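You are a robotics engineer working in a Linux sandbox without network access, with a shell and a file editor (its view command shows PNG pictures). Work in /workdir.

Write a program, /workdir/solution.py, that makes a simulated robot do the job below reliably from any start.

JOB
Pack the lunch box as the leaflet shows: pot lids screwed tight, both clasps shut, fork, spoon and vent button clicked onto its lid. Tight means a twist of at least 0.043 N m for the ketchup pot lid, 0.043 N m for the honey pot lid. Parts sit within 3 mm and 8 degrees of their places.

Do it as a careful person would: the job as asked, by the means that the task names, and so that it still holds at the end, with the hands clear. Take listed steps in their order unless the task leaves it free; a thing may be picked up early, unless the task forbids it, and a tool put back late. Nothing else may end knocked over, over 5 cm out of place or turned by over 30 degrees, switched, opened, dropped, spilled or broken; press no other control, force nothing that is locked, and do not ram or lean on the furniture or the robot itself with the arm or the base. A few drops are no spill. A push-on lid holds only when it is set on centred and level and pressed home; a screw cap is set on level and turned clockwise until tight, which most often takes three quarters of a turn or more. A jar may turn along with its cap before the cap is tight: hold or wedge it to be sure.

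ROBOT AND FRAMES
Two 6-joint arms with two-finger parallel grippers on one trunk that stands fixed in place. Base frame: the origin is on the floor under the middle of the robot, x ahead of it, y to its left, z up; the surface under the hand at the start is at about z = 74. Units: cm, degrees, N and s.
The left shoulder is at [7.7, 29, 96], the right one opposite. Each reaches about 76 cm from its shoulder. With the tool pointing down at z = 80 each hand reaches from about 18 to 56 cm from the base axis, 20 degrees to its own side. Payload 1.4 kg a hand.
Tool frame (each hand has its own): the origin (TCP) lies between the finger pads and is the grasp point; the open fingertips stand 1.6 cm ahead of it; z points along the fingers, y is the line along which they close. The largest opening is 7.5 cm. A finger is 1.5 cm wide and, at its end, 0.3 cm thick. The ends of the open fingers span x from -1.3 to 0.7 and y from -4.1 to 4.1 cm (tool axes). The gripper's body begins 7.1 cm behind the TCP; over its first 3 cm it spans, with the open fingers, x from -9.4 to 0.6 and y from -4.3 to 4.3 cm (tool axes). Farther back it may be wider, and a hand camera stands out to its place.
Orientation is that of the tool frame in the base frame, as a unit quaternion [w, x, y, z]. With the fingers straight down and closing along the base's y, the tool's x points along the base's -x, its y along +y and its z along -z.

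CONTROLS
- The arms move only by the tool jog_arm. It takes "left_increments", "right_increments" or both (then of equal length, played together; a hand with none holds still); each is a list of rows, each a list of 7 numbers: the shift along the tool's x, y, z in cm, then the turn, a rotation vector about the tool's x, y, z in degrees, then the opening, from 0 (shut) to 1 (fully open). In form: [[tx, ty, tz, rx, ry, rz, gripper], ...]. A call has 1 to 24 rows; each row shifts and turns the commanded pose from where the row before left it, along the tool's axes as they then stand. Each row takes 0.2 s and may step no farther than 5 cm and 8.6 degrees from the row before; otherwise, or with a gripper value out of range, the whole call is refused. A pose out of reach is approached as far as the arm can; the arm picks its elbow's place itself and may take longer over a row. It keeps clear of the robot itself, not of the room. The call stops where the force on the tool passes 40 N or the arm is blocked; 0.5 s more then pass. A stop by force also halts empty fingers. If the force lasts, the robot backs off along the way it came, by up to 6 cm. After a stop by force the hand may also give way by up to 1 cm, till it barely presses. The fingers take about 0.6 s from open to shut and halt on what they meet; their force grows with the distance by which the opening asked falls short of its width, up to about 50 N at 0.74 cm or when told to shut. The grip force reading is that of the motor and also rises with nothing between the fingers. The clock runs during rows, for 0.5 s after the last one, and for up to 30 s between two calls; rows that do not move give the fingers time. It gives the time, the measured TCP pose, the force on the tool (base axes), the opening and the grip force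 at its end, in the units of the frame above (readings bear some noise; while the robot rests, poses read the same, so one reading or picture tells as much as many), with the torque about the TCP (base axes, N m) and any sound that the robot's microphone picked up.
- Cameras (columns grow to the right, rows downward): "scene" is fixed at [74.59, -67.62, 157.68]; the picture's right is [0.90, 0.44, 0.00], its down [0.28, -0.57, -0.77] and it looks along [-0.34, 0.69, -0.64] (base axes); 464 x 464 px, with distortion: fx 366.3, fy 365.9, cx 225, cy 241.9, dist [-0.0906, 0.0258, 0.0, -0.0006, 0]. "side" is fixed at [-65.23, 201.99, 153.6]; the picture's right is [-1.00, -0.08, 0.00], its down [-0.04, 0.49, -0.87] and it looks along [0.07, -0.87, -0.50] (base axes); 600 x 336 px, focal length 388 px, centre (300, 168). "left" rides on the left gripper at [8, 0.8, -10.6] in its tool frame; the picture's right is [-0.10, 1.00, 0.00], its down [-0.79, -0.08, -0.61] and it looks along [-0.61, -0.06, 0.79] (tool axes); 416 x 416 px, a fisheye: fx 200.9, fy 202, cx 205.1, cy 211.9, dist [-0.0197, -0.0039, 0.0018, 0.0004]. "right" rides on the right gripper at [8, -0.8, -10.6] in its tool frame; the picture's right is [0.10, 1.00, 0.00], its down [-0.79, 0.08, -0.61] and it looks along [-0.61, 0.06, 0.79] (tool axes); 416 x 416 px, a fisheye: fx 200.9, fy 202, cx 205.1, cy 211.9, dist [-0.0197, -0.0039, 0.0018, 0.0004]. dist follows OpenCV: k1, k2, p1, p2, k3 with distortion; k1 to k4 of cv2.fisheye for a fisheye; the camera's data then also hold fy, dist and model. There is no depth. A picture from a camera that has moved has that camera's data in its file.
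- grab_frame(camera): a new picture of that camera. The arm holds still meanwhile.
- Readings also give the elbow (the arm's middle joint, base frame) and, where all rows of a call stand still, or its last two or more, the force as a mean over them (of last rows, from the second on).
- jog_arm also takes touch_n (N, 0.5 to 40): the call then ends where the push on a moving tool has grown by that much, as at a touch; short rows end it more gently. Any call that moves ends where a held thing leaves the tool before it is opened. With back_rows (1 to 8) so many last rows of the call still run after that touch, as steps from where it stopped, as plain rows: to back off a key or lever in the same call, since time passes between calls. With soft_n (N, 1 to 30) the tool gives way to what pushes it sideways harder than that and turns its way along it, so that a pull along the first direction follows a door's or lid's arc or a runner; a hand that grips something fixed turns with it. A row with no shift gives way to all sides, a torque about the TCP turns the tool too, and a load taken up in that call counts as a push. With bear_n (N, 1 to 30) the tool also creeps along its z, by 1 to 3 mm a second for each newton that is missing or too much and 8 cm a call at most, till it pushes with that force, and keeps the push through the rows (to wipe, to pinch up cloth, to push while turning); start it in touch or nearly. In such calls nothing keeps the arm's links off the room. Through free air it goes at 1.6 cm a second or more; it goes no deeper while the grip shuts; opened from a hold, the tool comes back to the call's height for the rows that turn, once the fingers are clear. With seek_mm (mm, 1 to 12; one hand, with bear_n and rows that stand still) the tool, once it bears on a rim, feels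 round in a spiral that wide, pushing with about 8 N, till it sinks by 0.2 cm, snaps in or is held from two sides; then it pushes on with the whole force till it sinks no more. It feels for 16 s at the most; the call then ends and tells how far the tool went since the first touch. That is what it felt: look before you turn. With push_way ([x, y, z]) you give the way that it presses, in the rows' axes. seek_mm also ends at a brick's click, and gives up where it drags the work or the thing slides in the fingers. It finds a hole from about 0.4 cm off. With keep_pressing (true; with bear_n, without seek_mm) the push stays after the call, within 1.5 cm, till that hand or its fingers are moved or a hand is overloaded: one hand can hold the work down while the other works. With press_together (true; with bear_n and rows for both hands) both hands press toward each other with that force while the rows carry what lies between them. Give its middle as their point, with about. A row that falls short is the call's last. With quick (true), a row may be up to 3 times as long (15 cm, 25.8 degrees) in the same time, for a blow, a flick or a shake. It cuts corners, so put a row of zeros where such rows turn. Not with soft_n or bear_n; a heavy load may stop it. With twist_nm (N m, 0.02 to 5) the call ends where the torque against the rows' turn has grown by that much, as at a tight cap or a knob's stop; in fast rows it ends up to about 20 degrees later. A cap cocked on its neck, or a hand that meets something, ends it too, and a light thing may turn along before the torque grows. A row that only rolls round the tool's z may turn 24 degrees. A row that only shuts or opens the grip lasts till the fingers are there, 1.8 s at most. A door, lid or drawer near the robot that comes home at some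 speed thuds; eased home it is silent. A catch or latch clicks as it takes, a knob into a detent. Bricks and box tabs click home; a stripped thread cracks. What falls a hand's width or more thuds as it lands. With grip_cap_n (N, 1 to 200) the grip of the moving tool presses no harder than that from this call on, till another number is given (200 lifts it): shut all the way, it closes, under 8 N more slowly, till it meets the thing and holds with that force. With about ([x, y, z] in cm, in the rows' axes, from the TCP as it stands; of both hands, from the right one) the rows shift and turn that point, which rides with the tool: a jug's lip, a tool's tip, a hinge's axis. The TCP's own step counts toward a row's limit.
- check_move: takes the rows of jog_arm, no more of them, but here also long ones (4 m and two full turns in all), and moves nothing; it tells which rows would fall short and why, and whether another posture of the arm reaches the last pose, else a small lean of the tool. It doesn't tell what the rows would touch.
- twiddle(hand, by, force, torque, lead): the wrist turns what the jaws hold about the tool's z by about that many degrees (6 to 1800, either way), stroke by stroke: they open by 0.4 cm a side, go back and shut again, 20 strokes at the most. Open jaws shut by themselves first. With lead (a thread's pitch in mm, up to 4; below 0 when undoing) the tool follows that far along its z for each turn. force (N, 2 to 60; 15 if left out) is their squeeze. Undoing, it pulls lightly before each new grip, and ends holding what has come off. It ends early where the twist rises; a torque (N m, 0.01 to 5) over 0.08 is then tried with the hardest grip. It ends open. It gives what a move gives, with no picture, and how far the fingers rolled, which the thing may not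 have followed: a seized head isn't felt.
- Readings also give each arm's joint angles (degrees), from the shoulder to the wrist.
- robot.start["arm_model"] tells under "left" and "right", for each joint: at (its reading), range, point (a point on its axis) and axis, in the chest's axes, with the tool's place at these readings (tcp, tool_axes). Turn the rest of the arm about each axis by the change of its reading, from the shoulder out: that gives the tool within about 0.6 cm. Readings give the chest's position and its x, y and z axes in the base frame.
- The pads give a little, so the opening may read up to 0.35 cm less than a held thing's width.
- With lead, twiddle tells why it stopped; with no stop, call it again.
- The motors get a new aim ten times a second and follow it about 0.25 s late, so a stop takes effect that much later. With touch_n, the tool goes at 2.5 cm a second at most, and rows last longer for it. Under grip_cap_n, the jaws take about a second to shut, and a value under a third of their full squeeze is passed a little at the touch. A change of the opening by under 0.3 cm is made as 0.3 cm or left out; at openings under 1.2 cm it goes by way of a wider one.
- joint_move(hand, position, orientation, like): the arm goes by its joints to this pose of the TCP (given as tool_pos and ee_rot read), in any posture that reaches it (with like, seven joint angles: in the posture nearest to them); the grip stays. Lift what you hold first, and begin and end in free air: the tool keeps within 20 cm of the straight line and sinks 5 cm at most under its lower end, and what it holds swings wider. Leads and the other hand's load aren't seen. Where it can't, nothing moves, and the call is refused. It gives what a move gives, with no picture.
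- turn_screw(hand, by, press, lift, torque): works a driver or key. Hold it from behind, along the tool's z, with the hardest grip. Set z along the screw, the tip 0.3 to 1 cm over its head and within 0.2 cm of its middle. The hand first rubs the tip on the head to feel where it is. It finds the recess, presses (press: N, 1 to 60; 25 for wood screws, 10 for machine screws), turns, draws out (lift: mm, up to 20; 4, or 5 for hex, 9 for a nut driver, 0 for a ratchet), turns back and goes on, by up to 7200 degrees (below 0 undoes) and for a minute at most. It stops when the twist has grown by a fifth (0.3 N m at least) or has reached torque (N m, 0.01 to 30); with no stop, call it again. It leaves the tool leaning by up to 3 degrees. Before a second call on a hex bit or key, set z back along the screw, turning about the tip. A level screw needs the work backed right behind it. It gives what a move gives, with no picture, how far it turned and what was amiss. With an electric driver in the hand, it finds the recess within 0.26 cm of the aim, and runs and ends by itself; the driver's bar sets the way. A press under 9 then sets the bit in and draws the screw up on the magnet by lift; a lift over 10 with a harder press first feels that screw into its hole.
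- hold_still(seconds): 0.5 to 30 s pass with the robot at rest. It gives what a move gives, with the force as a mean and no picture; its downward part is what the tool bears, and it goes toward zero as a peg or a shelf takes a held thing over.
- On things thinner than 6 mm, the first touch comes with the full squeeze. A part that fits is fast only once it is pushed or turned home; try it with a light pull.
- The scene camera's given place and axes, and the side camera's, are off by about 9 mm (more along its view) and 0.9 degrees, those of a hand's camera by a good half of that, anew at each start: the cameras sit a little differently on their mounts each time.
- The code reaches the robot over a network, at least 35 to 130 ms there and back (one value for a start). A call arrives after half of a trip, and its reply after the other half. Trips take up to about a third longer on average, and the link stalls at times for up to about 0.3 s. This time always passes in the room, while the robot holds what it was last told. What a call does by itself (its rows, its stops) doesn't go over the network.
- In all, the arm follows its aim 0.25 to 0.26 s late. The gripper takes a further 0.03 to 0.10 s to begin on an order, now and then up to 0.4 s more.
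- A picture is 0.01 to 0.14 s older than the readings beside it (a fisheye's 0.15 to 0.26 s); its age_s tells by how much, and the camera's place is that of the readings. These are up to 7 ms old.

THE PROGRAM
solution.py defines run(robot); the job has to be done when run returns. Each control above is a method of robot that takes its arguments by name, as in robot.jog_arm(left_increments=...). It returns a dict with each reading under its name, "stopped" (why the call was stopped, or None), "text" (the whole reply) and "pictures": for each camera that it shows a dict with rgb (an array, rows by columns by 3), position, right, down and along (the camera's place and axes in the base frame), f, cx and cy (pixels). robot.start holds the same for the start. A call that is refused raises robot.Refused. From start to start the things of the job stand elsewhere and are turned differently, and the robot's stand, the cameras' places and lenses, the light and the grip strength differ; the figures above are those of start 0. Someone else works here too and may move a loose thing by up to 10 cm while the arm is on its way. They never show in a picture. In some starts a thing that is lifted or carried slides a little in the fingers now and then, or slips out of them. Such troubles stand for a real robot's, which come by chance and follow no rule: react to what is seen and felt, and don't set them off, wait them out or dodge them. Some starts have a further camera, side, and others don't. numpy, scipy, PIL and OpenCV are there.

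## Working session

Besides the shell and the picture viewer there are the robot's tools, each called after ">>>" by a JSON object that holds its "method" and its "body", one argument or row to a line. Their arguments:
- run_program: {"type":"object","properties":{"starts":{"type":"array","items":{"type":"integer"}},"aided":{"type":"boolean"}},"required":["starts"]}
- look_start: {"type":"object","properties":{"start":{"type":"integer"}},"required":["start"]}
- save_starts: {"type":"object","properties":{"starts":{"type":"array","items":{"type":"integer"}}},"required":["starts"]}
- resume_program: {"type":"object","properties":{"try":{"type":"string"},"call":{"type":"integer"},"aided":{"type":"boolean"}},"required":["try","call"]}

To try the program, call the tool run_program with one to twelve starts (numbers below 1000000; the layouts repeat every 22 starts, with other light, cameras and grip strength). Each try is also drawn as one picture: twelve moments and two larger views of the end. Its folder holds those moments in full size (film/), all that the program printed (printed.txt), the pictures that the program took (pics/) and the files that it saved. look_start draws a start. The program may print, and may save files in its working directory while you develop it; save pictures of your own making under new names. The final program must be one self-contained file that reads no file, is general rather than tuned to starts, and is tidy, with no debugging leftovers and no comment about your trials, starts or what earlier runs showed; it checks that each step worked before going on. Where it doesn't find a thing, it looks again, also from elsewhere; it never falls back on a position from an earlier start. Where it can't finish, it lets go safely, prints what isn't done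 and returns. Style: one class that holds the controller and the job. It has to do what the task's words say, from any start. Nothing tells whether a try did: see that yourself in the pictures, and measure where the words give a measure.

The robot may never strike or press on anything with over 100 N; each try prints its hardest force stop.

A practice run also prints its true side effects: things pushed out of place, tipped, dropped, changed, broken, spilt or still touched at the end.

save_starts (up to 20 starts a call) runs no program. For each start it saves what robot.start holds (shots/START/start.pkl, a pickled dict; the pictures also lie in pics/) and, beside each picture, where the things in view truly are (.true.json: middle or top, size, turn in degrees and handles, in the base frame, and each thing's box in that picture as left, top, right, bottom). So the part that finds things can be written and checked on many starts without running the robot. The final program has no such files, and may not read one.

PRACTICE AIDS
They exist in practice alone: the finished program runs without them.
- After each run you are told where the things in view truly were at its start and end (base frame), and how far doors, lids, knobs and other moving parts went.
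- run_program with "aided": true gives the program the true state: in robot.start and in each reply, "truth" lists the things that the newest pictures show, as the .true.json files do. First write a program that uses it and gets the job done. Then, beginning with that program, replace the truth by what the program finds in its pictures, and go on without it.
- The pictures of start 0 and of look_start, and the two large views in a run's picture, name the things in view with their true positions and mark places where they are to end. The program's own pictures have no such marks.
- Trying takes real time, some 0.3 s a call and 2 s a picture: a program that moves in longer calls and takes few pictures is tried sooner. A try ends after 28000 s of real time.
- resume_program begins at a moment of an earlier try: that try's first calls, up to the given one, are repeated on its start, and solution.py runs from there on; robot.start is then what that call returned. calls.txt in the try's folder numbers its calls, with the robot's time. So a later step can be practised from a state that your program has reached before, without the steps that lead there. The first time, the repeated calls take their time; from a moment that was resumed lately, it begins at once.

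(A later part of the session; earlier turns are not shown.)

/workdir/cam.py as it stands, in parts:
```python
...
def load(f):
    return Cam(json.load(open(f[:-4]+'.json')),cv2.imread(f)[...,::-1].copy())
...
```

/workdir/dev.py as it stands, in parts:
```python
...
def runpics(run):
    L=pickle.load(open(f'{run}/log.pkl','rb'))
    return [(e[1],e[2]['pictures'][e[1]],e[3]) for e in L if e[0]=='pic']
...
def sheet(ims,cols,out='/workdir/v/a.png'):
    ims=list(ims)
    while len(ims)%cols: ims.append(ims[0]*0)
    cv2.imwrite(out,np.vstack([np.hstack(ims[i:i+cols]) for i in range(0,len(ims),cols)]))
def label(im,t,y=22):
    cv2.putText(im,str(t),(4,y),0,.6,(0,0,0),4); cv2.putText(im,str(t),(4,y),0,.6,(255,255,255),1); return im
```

View /workdir/v/a.png

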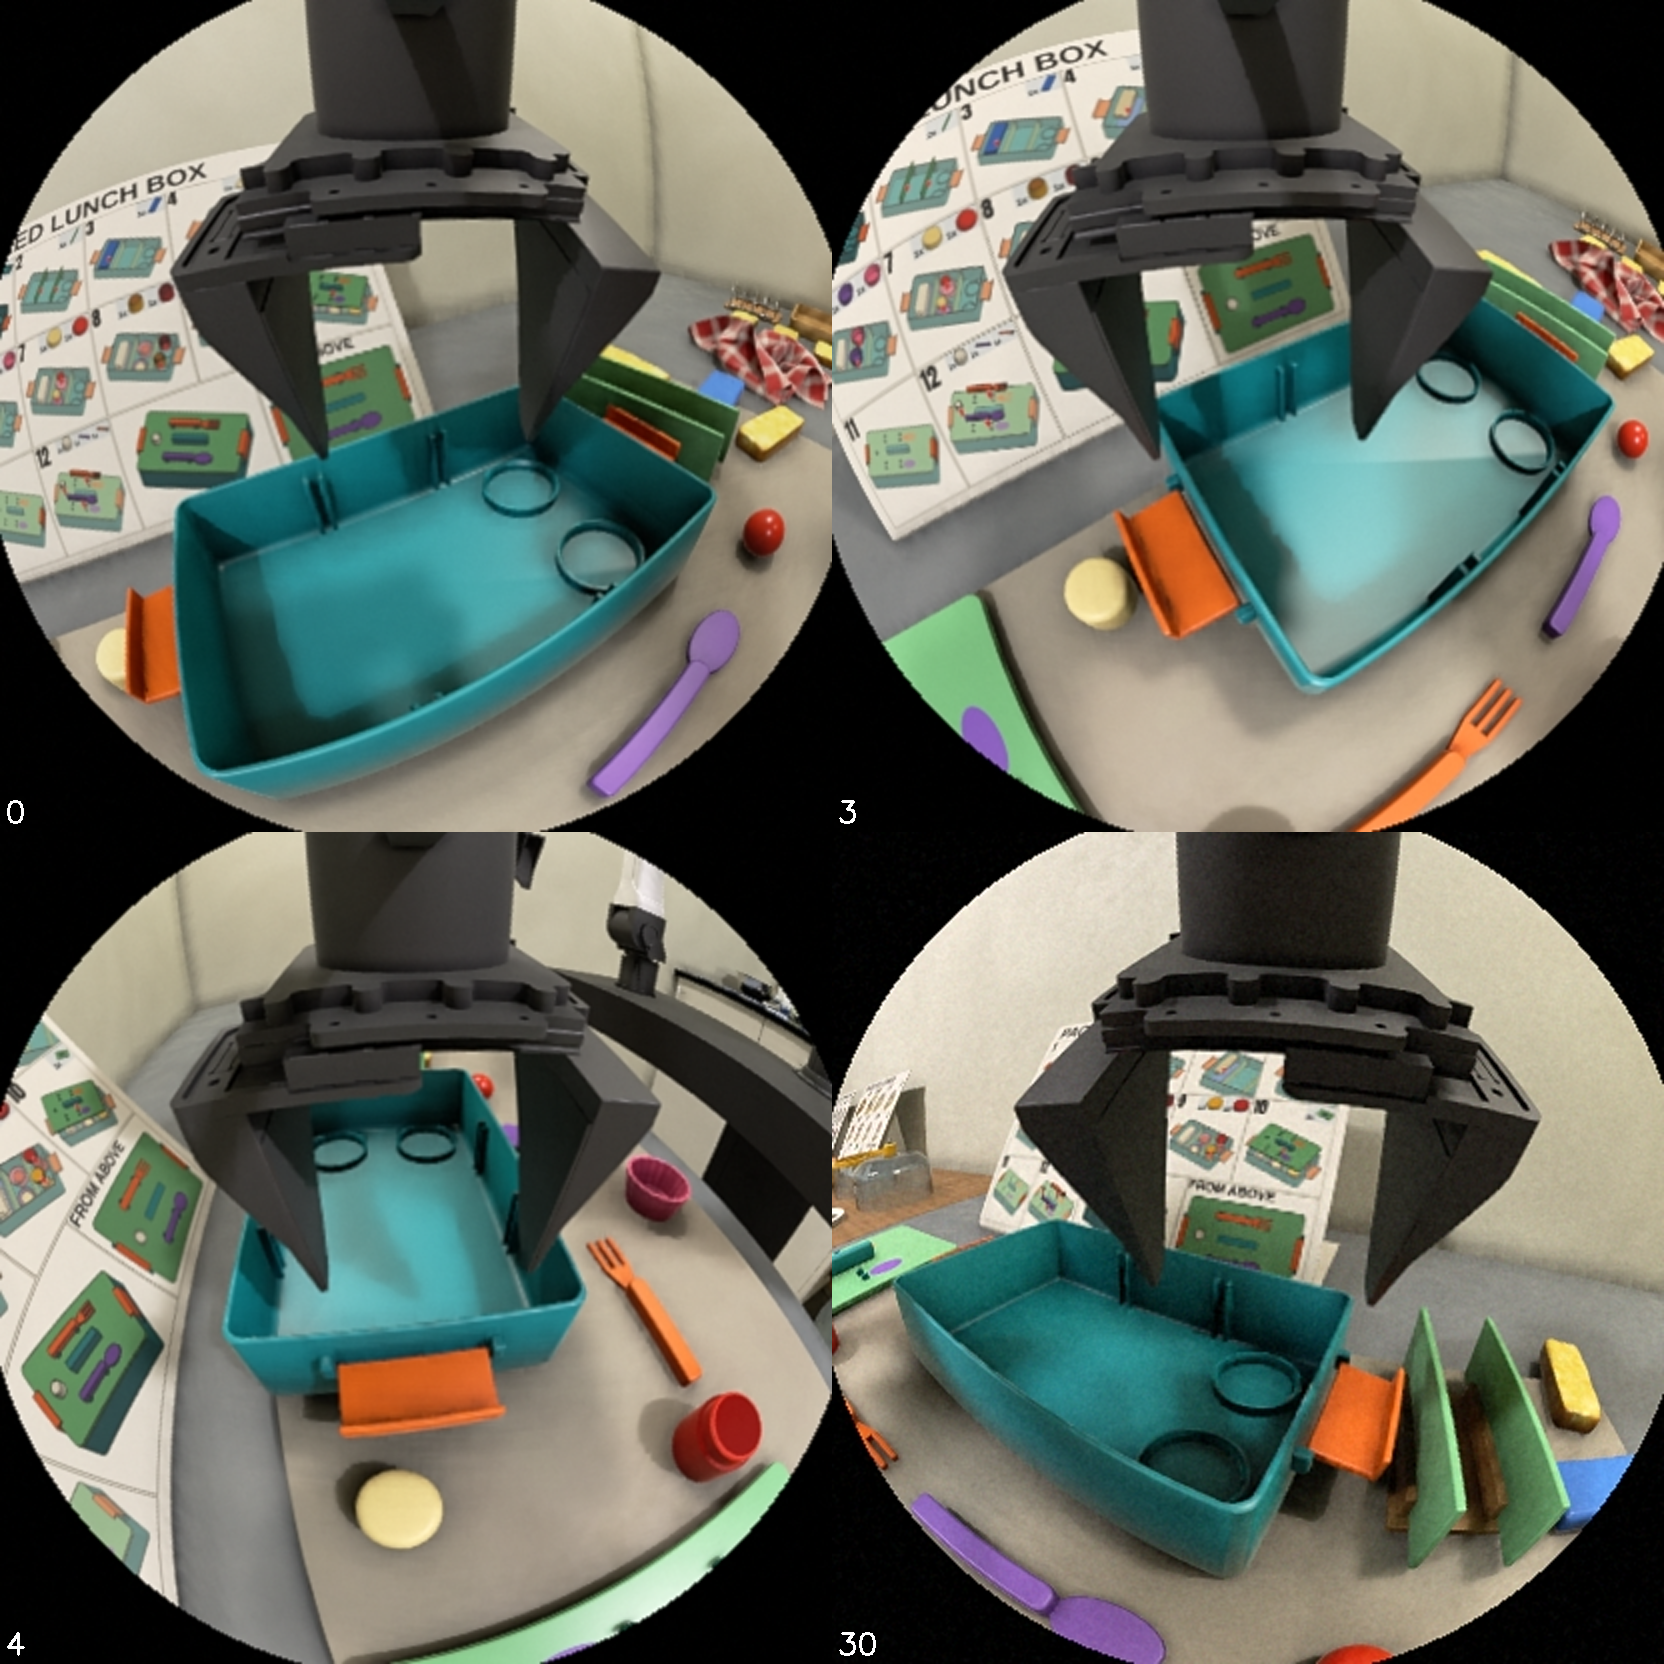

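```bash
cd /workdir && python3 - <<'E'
import cv2,numpy as np
ims=[cv2.resize(cv2.imread(f'v/leaf{i}.png'),None,fx=.25,fy=.25,interpolation=cv2.INTER_AREA) for i in range(15)]
for i,m in enumerate(ims): cv2.putText(m,str(i),(5,30),0,1,(0,0,255),2)
ims.append(ims[0]*0)
cv2.imwrite('v/a.png',np.vstack([np.hstack(ims[i:i+4]) for i in range(0,16,4)]))
E
cat runs/005_start0/printed.txt | head -40; tail -30 runs/005_start0/solution.py
```

```text
right go [ 28. -32. 102.] err [ 0.    0.04 -0.5 ] [-0.46  0.8  -0.46] F [-0.7, 0.6, -2.9] J [-4.0, -0.5, 0.0, 97.3, 84.0, 90.4, -3.6] t 1.6
left go [ 50.  20. 103.] err [ 0.02 -0.22 -0.18] [-0.27  0.69 -0.24] F [2.2, -1.1, 2.1] J [15.8, 10.3, 0.0, 90.7, 35.7, 100.6, 11.5] t 3.4
left go [76.31 30.   99.72] err [-3.58 -1.14  1.91] [-0.03 -0.31  0.77] F [-7.1, -0.4, -1.6] J [1.3, 61.7, 0.0, 19.9, 40.1, 91.7, 1.1] t 5.7
left go [75.79 22.   99.72] err [-2.97  6.45  1.2 ] [-0.01  0.36  0.26] F [-4.1, 0.4, 0.7] J [1.7, 63.7, 0.0, 17.2, 41.5, 91.6, 1.0] t 7.7
left go [75.27 14.   99.72] err [-2.5  13.54  1.26] [ 0.16  0.26 -0.04] F [1.2, 0.7, 1.4] J [2.6, 62.9, 0.0, 18.8, 40.6, 92.2, 1.2] t 9.6
left go [74.75  6.   99.72] err [-2.   18.67  0.86] [0.51 0.32 8.43] F [-1.7, -0.1, 0.6] J [5.3, 64.3, 0.0, 16.7, 41.4, 93.4, 1.6] t 11.8
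left go [70.6   6.   92.88] err [ 1.11 10.81  4.42] [-0.51 -4.79  4.77] F [1.4, 0.7, 1.1] J [12.6, 65.7, 0.0, 19.9, 39.9, 96.0, 4.1] t 14.5
left go [71.12 14.   92.88] err [0.16 1.88 2.76] [-0.2  -3.03 -3.64] F [6.3, -0.9, 1.3] J [13.8, 66.6, 0.0, 20.5, 40.2, 98.2, 6.3] t 16.5
left go [71.64 22.   92.88] err [-0.27 -0.08 -1.23] [0.17 1.23 0.71] F [13.3, -2.7, 1.6] J [8.4, 64.8, 0.0, 30.8, 36.0, 96.9, 5.9] t 18.8
left go [72.16 30.   92.88] err [ 0.06 -0.07  0.8 ] [-0.15 -0.57  0.31] F [-13.6, -1.2, -2.0] J [0.1, 63.6, 0.0, 29.7, 36.2, 90.2, 0.4] t 21.1
left go [68.53 30.   86.89] err [ 0.05  0.07 -0.94] [ 0.29  0.48 -0.14] F [15.6, 0.0, 0.2] J [0.0, 62.8, 0.0, 42.8, 34.9, 90.1, -0.3] t 23.5
left go [68.01 22.   86.89] err [0.12 0.35 0.1 ] [-0.42  0.12 -0.52] F [14.4, -1.1, 0.4] J [7.8, 62.3, 0.0, 41.5, 36.5, 94.4, 5.8] t 25.8
left go [67.49 14.   86.89] err [-0.1   0.14  0.57] [ 0.25 -0.6  -0.03] F [-14.9, 4.4, -2.3] J [16.4, 67.5, 0.0, 30.4, 42.6, 100.7, 12.4] t 28.1
left go [66.97  6.   86.89] err [0.23 4.61 0.61] [-0.24 -1.35  6.3 ] F [-9.4, 4.1, 0.7] J [19.4, 72.2, 0.0, 21.4, 46.1, 100.3, 12.0] t 30.2
left go [ 50.  20. 103.] err [ 0.52 -0.6   0.07] [-0.16  0.44 -0.81] F [7.0, -2.4, 3.4] J [16.2, 11.3, 0.0, 89.1, 36.0, 100.6, 11.2] t 33.4
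left go [ 28.  32. 102.] err [-0.03  0.37  0.09] [0.92 0.34 0.46] F [5.4, -0.1, 3.4] J [-4.7, -0.7, 0.0, 96.0, 85.0, 90.9, -4.2] t 35.4
right go [ 50.  -5. 103.] err [-0.71 -0.19  0.93] [0.4  0.44 0.54] F [-6.7, -5.5, -4.4] J [35.3, 25.0, 0.0, 68.0, 47.9, 113.3, 26.6] t 37.8
right go [74.23 -2.   99.72] err [-10.38  -1.15   1.68] [-0.7   4.96 -6.62] F [-0.9, 0.0, 0.6] J [28.1, 59.8, 0.0, 19.9, 48.9, 105.4, 12.4] t 39.5
right go [70.08 -2.   92.88] err [-5.57 -0.84  8.01] [ 1.49 -3.47 -5.79] F [-3.7, -1.2, -0.6] J [27.8, 61.9, 0.0, 17.5, 48.2, 104.5, 11.8] t 41.5
right go [66.45 -2.   86.89] err [-1.63 -0.92 11.3 ] [  3.03 -10.93  -4.84] F [-5.7, -2.2, -1.5] J [27.3, 64.1, 0.0, 18.1, 47.7, 102.9, 11.2] t 43.6
            if s.last['stopped']: print('STOP',s.last['stopped']); break
        return s.last
    def go(s,h,p,R,g=None,step=4.,ang=8.,**k):
        if g is not None: s.g[h]=g
        p=np.array(p,float); p0,R0=s.pose(h)
        s.jog(h,s.rows(p0,R0,p,R,s.g[h],step,ang),**k)
        p1,R1=s.pose(h); print(h,'go',p,'err',p1-p,vr(R1@R.T),'F',s.last[h+'_wrist_force'],'J',s.last[h+'_joint angles'],'t',s.last['clock'])
    def pic(s,c):
        r=s.r.grab_frame(camera=c); s.log.append(('pic',c,r,{a:b for a,b in s.last.items() if a!='pictures'})); return r
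    def save(s): pickle.dump(s.log,open('log.pkl','wb'))
def run(robot):
    b=B(robot)
    up=np.array([15.7,0,25.9]); up/=np.linalg.norm(up); n=np.array([-up[2],0,up[0]])
    def P(y,s): return np.array([63.8+(y+6.3)*0.065,y,74.3])+up*s
    b.go('right',[28,-32,102],down())
    b.go('left',[50,20,103],down(0,45))
    for s,ys,pitch in((27,(30,22,14,6),58),(19,(6,14,22,30),50),(12,(30,22,14,6),40)):
        for y in ys:
            b.go('left',P(y,s)+n*4.5,down(-10 if y<10 else 0,pitch),step=3)
            b.r.hold_still(seconds=0.5)
            b.pic('left')
    b.go('left',[50,20,103],down(0,45))
    b.go('left',[28,32,102],down())
    b.go('right',[50,-5,103],down(0,45))
    for s,ys,pitch in((27,(-2,),58),(19,(-2,),50),(12,(-2,),40)):
        for y in ys:
            b.go('right',P(y,s)+n*4.5,down(15,pitch),step=3)
            b.r.hold_still(seconds=0.5)
            b.pic('right')
    b.save()
```

View /workdir/v/a.png

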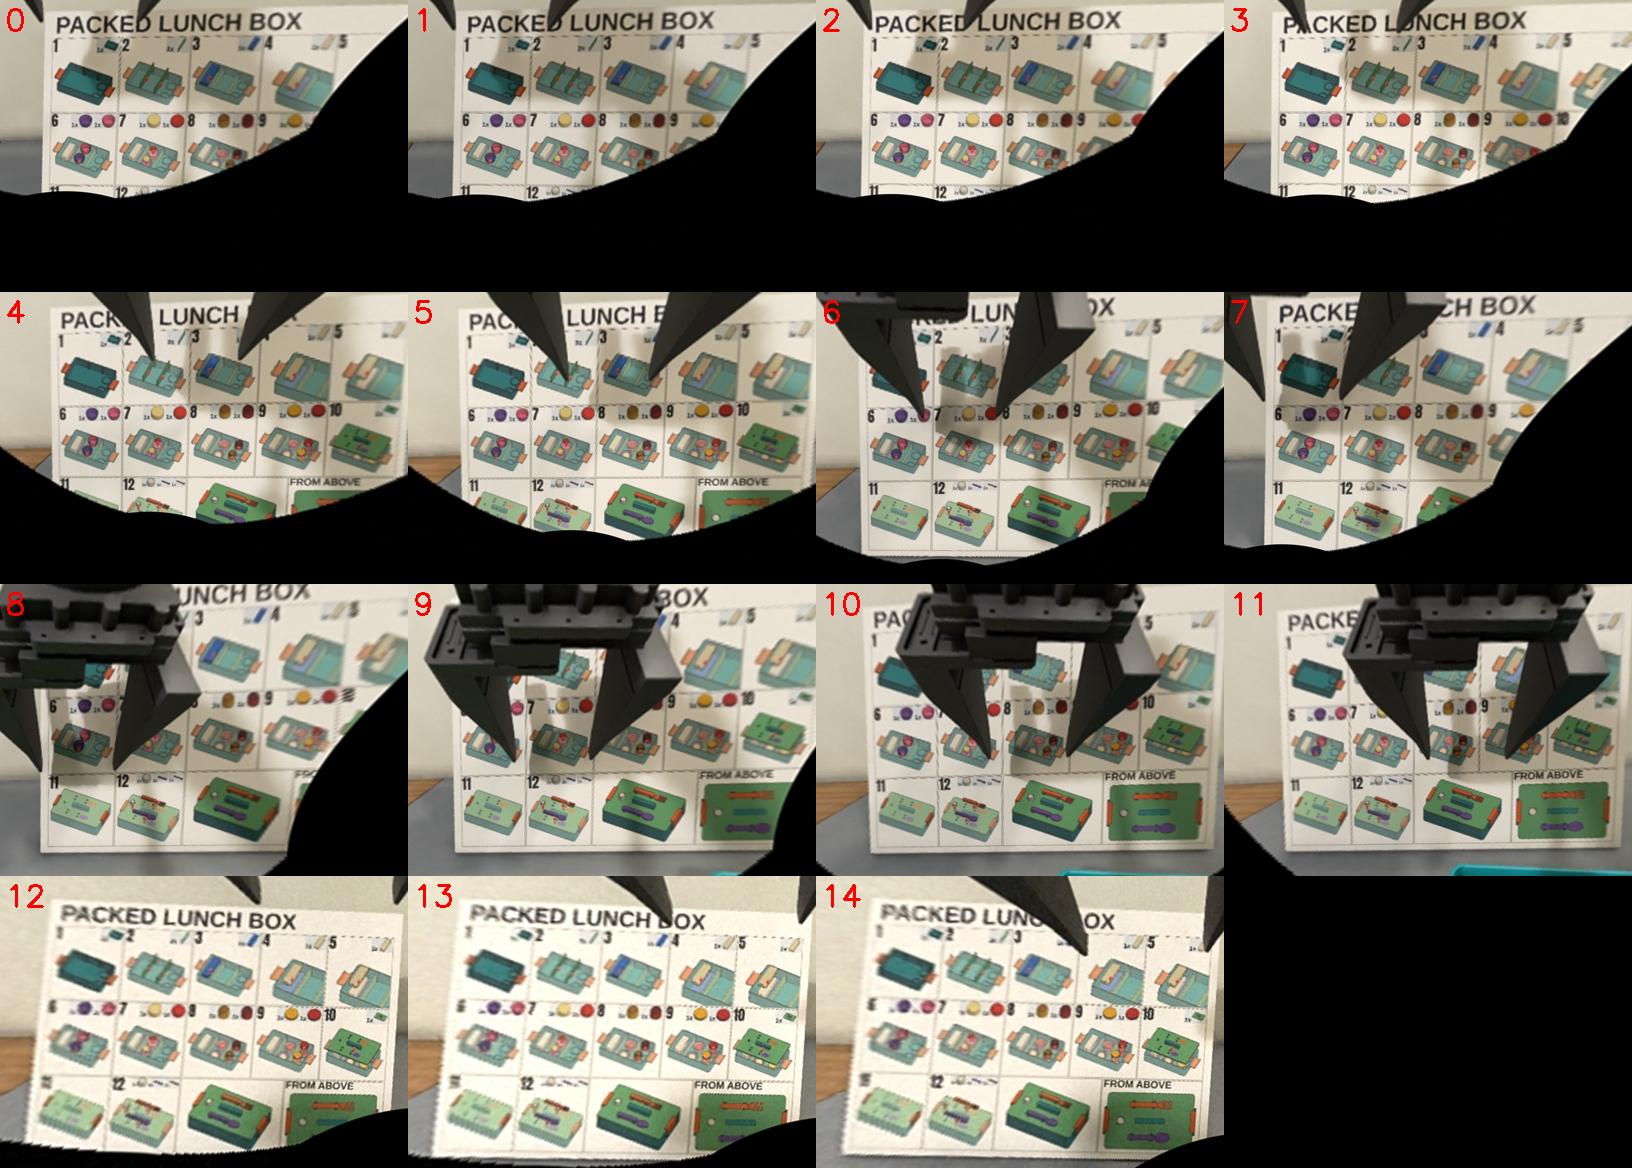

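```bash
cd /workdir && cat start0/pics/000_scene.json; ls start0/pics; python3 -c "
import json
d=json.load(open('shots/0/pics/000_scene.true.json'))
print(json.dumps(d)[:3500])"; python3 - <<'E'
import cv2,numpy as np
a=cv2.imread('/workdir/v/leaf5.png')[150:760,150:1634]
b=cv2.imread('/workdir/v/leaf4.png')[150:760,150:1634]
cv2.imwrite('/workdir/v/a.png',np.vstack([a,b]))
E
```

```text
{"position": [74.59, -67.62, 157.68], "right": [0.8964, 0.4432, 0.0], "down": [0.2819, -0.5703, -0.7716], "along": [-0.3419, 0.6917, -0.6361], "f": 366.3, "cx": 225.0, "cy": 241.9, "fy": 365.9, "dist": [-0.0906, 0.0258, 0.0, -0.0006, 0], "model": "radial", "age_s": 0.087}000_left.json
000_left.png
000_right.json
000_right.png
000_scene.json
000_scene.png
000_side.json
000_side.png
{"time_s": 0.0, "things": [{"name": "lunch box", "centre": [50.6, 1.6, 77.6], "size": [23.5, 15.0, 5.6], "yaw": -96.0, "tilt": 0, "foot_top_z": [74.8, 80.4], "box": [218, 252, 301, 333]}, {"name": "divider", "centre": [51.0, -15.3, 77.5], "size": [0.4, 14.2, 4.5], "yaw": -88.0, "tilt": 0, "foot_top_z": [75.3, 79.8], "box": [212, 319, 264, 348]}, {"name": "divider", "centre": [51.2, -19.7, 77.5], "size": [0.4, 14.2, 4.5], "yaw": -88.0, "tilt": 0, "foot_top_z": [75.3, 79.8], "box": [205, 331, 258, 362]}, {"name": "ice pack", "centre": [48.3, -29.3, 75.5], "size": [4.2, 12.5, 1.4], "yaw": -177.0, "tilt": 0, "foot_top_z": [74.8, 76.2], "box": [184, 354, 221, 404]}, {"name": "egg bread finger", "centre": [58.5, -28.2, 75.6], "size": [3.5, 9.7, 1.6], "yaw": -102.0, "tilt": 0, "foot_top_z": [74.8, 76.4], "box": [224, 373, 265, 409]}, {"name": "egg bread finger", "centre": [41.5, -28.1, 75.6], "size": [3.5, 9.7, 1.6], "yaw": 163.0, "tilt": 0, "foot_top_z": [74.8, 76.4], "box": [163, 346, 199, 379]}, {"name": "pink snack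 cup", "centre": [30.5, 4.2, 76.1], "size": [5.6, 5.6, 2.6], "yaw": -113.0, "tilt": 0, "foot_top_z": [74.8, 77.4], "box": [195, 258, 213, 275]}, {"name": "purple snack cup", "centre": [28.2, -10.7, 76.1], "size": [5.6, 5.6, 2.6], "yaw": 140.0, "tilt": 0, "foot_top_z": [74.8, 77.4], "box": [163, 287, 183, 306]}, {"name": "cherry tomato", "centre": [38.7, -13.9, 76.2], "size": [3.0, 3.0, 2.8], "yaw": -88.0, "tilt": 0, "foot_top_z": [74.8, 77.6], "box": [194, 311, 204, 322]}, {"name": "round cheese", "centre": [53.8, 19.1, 75.8], "size": [3.4, 3.4, 2.0], "yaw": -90.0, "tilt": 0, "foot_top_z": [74.8, 76.8], "box": [286, 254, 295, 264]}, {"name": "ketchup pot", "centre": [38.5, 21.8, 76.5], "size": [4.1, 4.1, 3.4], "yaw": 92.0, "tilt": 0, "foot_top_z": [74.8, 78.2], "box": [244, 234, 256, 248]}, {"name": "honey pot", "centre": [25.4, 36.5, 76.5], "size": [4.1, 4.1, 3.4], "yaw": 170.0, "tilt": 0, "foot_top_z": [74.8, 78.2], "box": [228, 203, 238, 216]}, {"name": "lunch box lid", "centre": [45.6, 33.3, 76.2], "size": [23.7, 15.2, 2.8], "yaw": 2.0, "tilt": 0, "foot_top_z": [74.8, 77.6], "box": [243, 211, 317, 251]}, {"name": "ketchup pot lid", "centre": [23.6, 29.4, 75.2], "size": [4.3, 4.3, 1.2], "yaw": -61.0, "tilt": 18, "foot_top_z": [73.7, 76.7], "box": [215, 217, 227, 226]}, {"name": "honey pot lid", "centre": [26.3, 45.4, 74.6], "size": [4.3, 4.3, 1.2], "yaw": 23.0, "tilt": 0, "foot_top_z": [74.0, 75.2], "box": [239, 198, 250, 206]}, {"name": "lunch fork", "centre": [37.5, 12.6, 75.3], "size": [11.4, 2.1, 1.1], "yaw": -88.0, "tilt": 0, "foot_top_z": [74.8, 75.9], "box": [226, 247, 244, 272]}]}
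```

View /workdir/v/a.png

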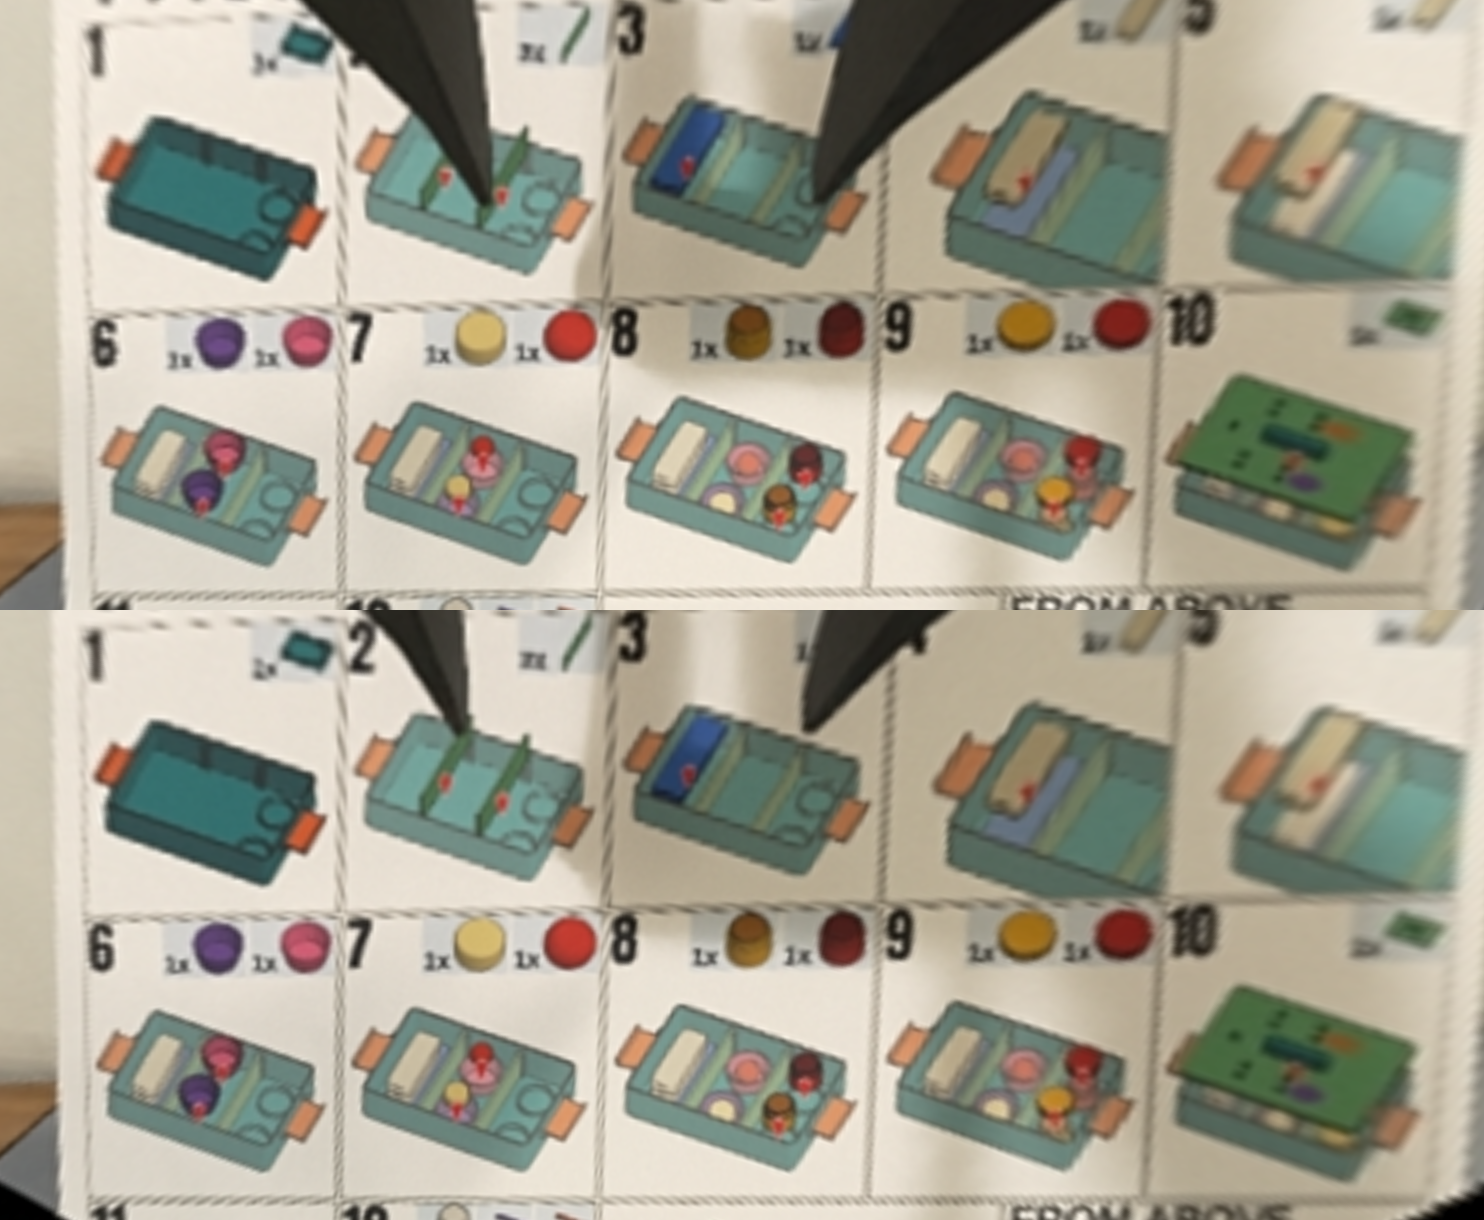

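```bash
cd /workdir && cat > crop.py <<'E'
import sys
from dev import *
# crop.py RUN scale w h cols  idx:x:y ...  (x,y centre in upright picture pixels)
P=runpics(sys.argv[1]); sc,w,h,cols=map(int,sys.argv[2:6]); ims=[]
for a in sys.argv[6:]:
    i,x,y=map(int,a.split(':')); im=np.pad(P[i][1]['rgb'][::-1,::-1,::-1],((200,200),(200,200),(0,0)))
    c=im[y+200-h//2:y+200+h//2,x+200-w//2:x+200+w//2]; c=(255*(c/255.)**0.8).astype(np.uint8)
    ims.append(label(cv2.resize(c,None,fx=sc,fy=sc,interpolation=cv2.INTER_LANCZOS4),a))
sheet(ims,cols)
E
python3 crop.py runs/007_start0 7 110 100 2 0:130:350 0:280:260 4:180:270 30:230:320
```

```text
(no output)
```

View /workdir/v/a.png

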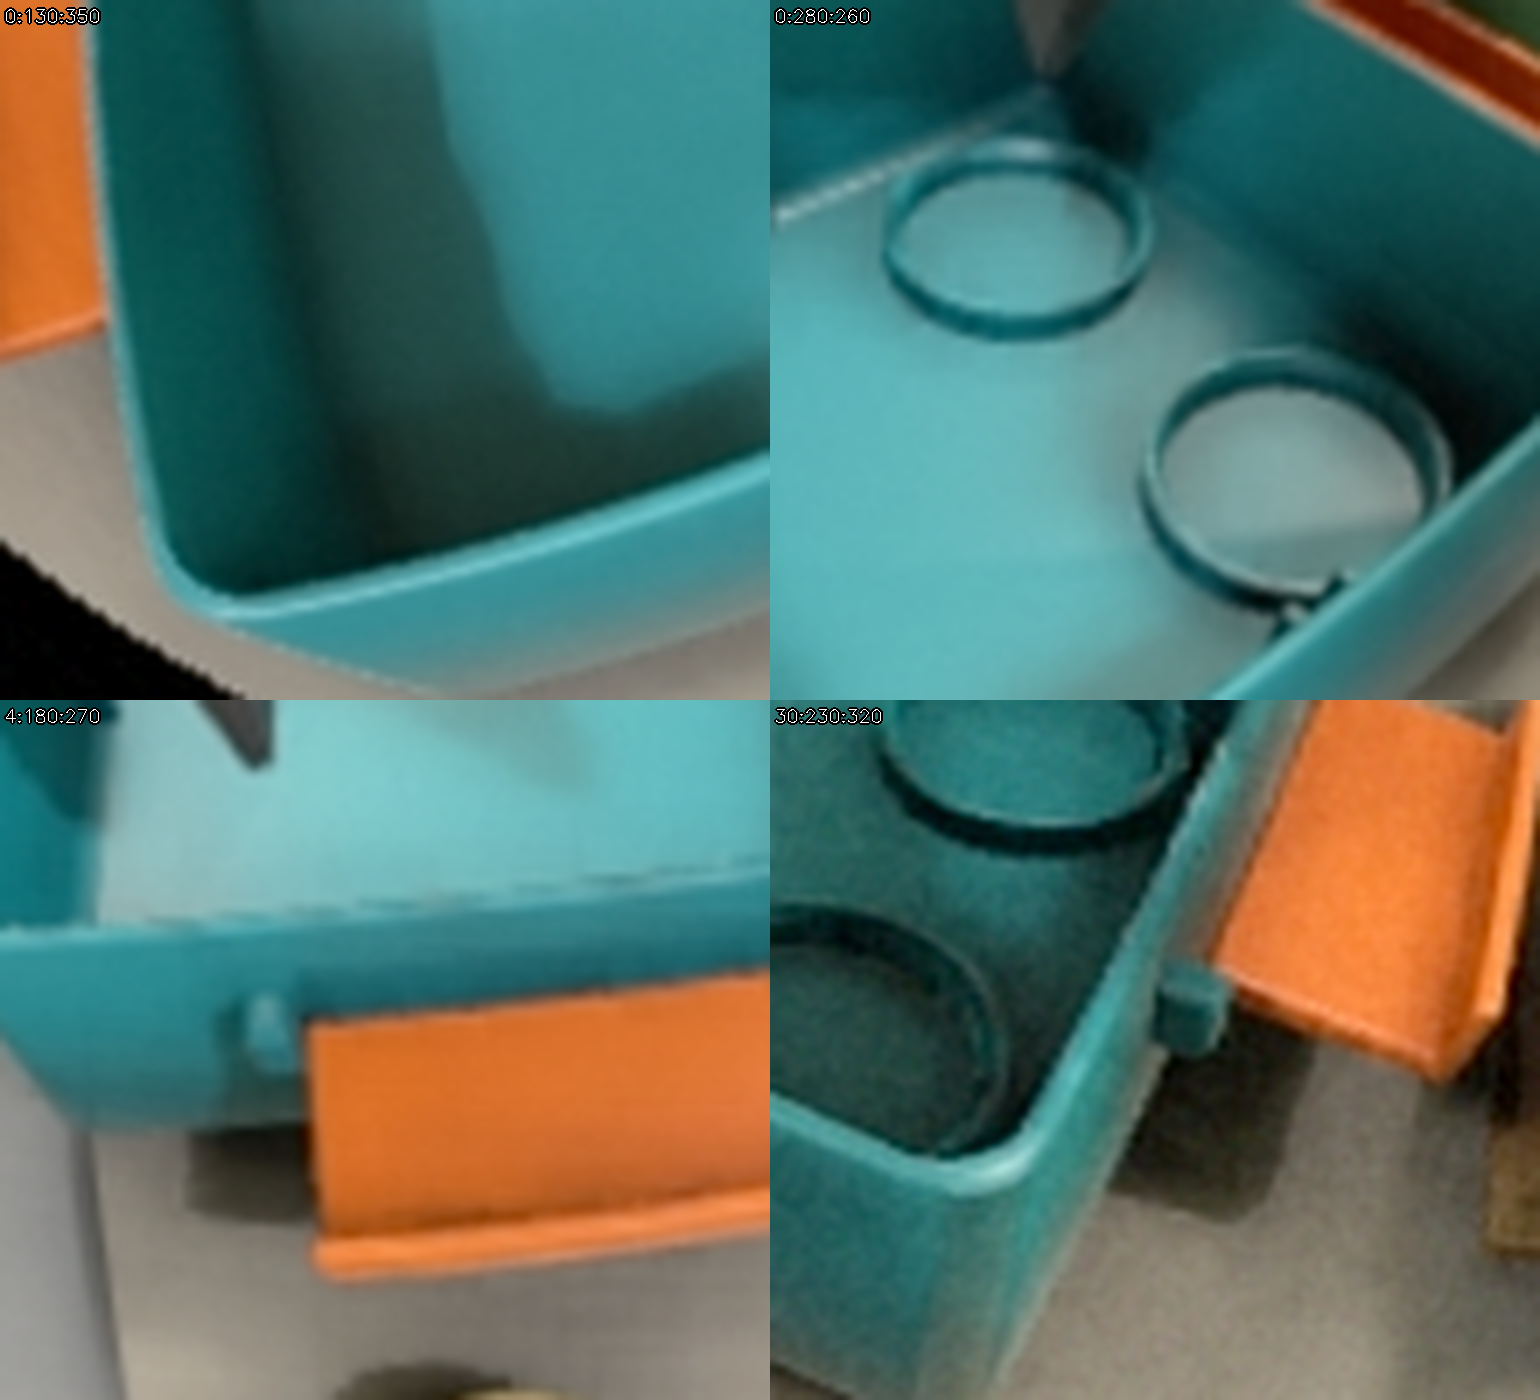

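```bash
cd /workdir && cat cam.py && cat > ortho.py <<'E'
import sys,json,cv2,numpy as np
from cam import *
def ortho(n,sc=4):
    im=cv2.imread(f'shots/{n}/pics/000_scene.png'); d=json.load(open(f'shots/{n}/pics/000_scene.json')); tr=json.load(open(f'shots/{n}/pics/000_scene.true.json'))['things']
    R=np.array([d['right'],d['down'],d['along']]); K=np.array([[d['f'],0,d['cx']],[0,d.get('fy',d['f']),d['cy']],[0,0,1]]); D=np.array(d.get('dist',[0]*5),float)
    P=np.array([t['centre'] for t in tr]); px=np.array([[(t['box'][0]+t['box'][2])/2,(t['box'][1]+t['box'][3])/2] for t in tr])
    r=cv2.Rodrigues(R)[0]; t=-R@np.array(d['position'])
    q=cv2.projectPoints(P,r,t,K,D)[0][:,0]; sh=np.median(px-q,0)
    xs=np.arange(85,10,-1/sc); ys=np.arange(65,-70,-1/sc); G=np.stack(np.meshgrid(xs,ys,indexing='ij'),-1)
    G=np.concatenate([G,np.full(G.shape[:2]+(1,),74.8)],-1)
    m=(cv2.projectPoints(G.reshape(-1,3),r,t,K,D)[0][:,0]+sh).reshape(G.shape[:2]+(2,)).astype(np.float32)
    o=cv2.remap(im,m,None,cv2.INTER_CUBIC)
    f=lambda x,y:(int((65-y)*sc),int((85-x)*sc))
    for x in range(20,90,10):
        for y in range(-60,70,10): cv2.circle(o,f(x,y),2 if y else 3,(0,0,0) if x!=40 else (0,0,255),-1)
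    for s in (1,-1): cv2.circle(o,f(6,30*s),int(50*sc),(255,255,255),1)
    cv2.putText(o,f"{n} {tr[0]['centre'][:2]} {tr[0]['yaw']}",(4,20),0,.6,(0,0,0),4);cv2.putText(o,f"{n} {tr[0]['centre'][:2]} {tr[0]['yaw']}",(4,20),0,.6,(255,255,255),1)
    return o
ims=[ortho(int(a)) for a in sys.argv[1:]]
while len(ims)%3: ims.append(ims[0]*0)
cv2.imwrite('v/a.png',np.vstack([np.hstack(ims[i:i+3]) for i in range(0,len(ims),3)]))
E
python3 ortho.py 0 1 2 3 4 5 6 7 8 9 10 11; cp v/a.png v/b.png; python3 ortho.py 12 13 14 15 16 17 18 19 20 21
```

```text
import numpy as np, json, cv2
class Cam:
    def __init__(s,d,rgb=None):
        s.d=d; s.rgb=d.get('rgb') if rgb is None else rgb
        s.p=np.array(d['position'],float); R=np.array([d['right'],d['down'],d['along']],float).T
        u,_,v=np.linalg.svd(R); s.R=u@v
        s.f=np.array([d['f'],d.get('fy',d['f'])]); s.c=np.array([d['cx'],d['cy']]); s.k=np.array(d.get('dist',[0]*5),float); s.m=d.get('model')
    def proj(s,P):
        q=(np.asarray(P,float)-s.p)@s.R
        if s.m=='fisheye':
            r=np.hypot(q[...,0],q[...,1])+1e-12; t=np.arctan2(r,q[...,2]); t2=t*t
            td=t*(1+t2*(s.k[0]+t2*(s.k[1]+t2*(s.k[2]+t2*s.k[3]))))
            return q[...,:2]*(td/r)[...,None]*s.f+s.c
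        x=q[...,0]/q[...,2]; y=q[...,1]/q[...,2]; r2=x*x+y*y; k=s.k
        a=1+k[0]*r2+k[1]*r2*r2+k[4]*r2**3
        return np.stack([x*a+2*k[2]*x*y+k[3]*(r2+2*x*x),y*a+k[2]*(r2+2*y*y)+2*k[3]*x*y],-1)*s.f+s.c
    def ray(s,uv):
        m=(np.asarray(uv,float)-s.c)/s.f
        if s.m=='fisheye':
            td=np.linalg.norm(m,axis=-1)+1e-12; t=td.copy()
            for _ in range(8):
                t2=t*t; t=td/(1+t2*(s.k[0]+t2*(s.k[1]+t2*(s.k[2]+t2*s.k[3]))))
            d=np.concatenate([m*(np.sin(t)/td)[...,None],np.cos(t)[...,None]],-1)
        else:
            n=cv2.undistortPoints(m.reshape(-1,1,2),np.eye(3),s.k).reshape(m.shape)
            d=np.concatenate([n,np.ones(n.shape[:-1]+(1,))],-1); d/=np.linalg.norm(d,axis=-1,keepdims=True)
        return d@s.R.T
    def onz(s,uv,z):
        d=s.ray(uv); return s.p+d*((z-s.p[2])/d[...,2])[...,None]
def load(f):
    return Cam(json.load(open(f[:-4]+'.json')),cv2.imread(f)[...,::-1].copy())
def tri(cams,uvs):
    A=np.zeros((3,3));b=np.zeros(3)
    for c,uv in zip(cams,uvs):
        d=c.ray(np.array(uv,float)); M=np.eye(3)-np.outer(d,d); A+=M;b+=M@c.p
    return np.linalg.solve(A,b)Traceback (most recent call last):
  File "/workdir/ortho.py", line 19, in <module>
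    ims=[ortho(int(a)) for a in sys.argv[1:]]
         ~~~~~^^^^^^^^
  File "/workdir/ortho.py", line 6, in ortho
    P=np.array([t['centre'] for t in tr]); px=np.array([[(t['box'][0]+t['box'][2])/2,(t['box'][1]+t['box'][3])/2] for t in tr])
                                                          ~^^^^^^^
KeyError: 'box'
Traceback (most recent call last):
  File "/workdir/ortho.py", line 19, in <module>
    ims=[ortho(int(a)) for a in sys.argv[1:]]
         ~~~~~^^^^^^^^
  File "/workdir/ortho.py", line 6, in ortho
    P=np.array([t['centre'] for t in tr]); px=np.array([[(t['box'][0]+t['box'][2])/2,(t['box'][1]+t['box'][3])/2] for t in tr])
                                                          ~^^^^^^^
KeyError: 'box'
```

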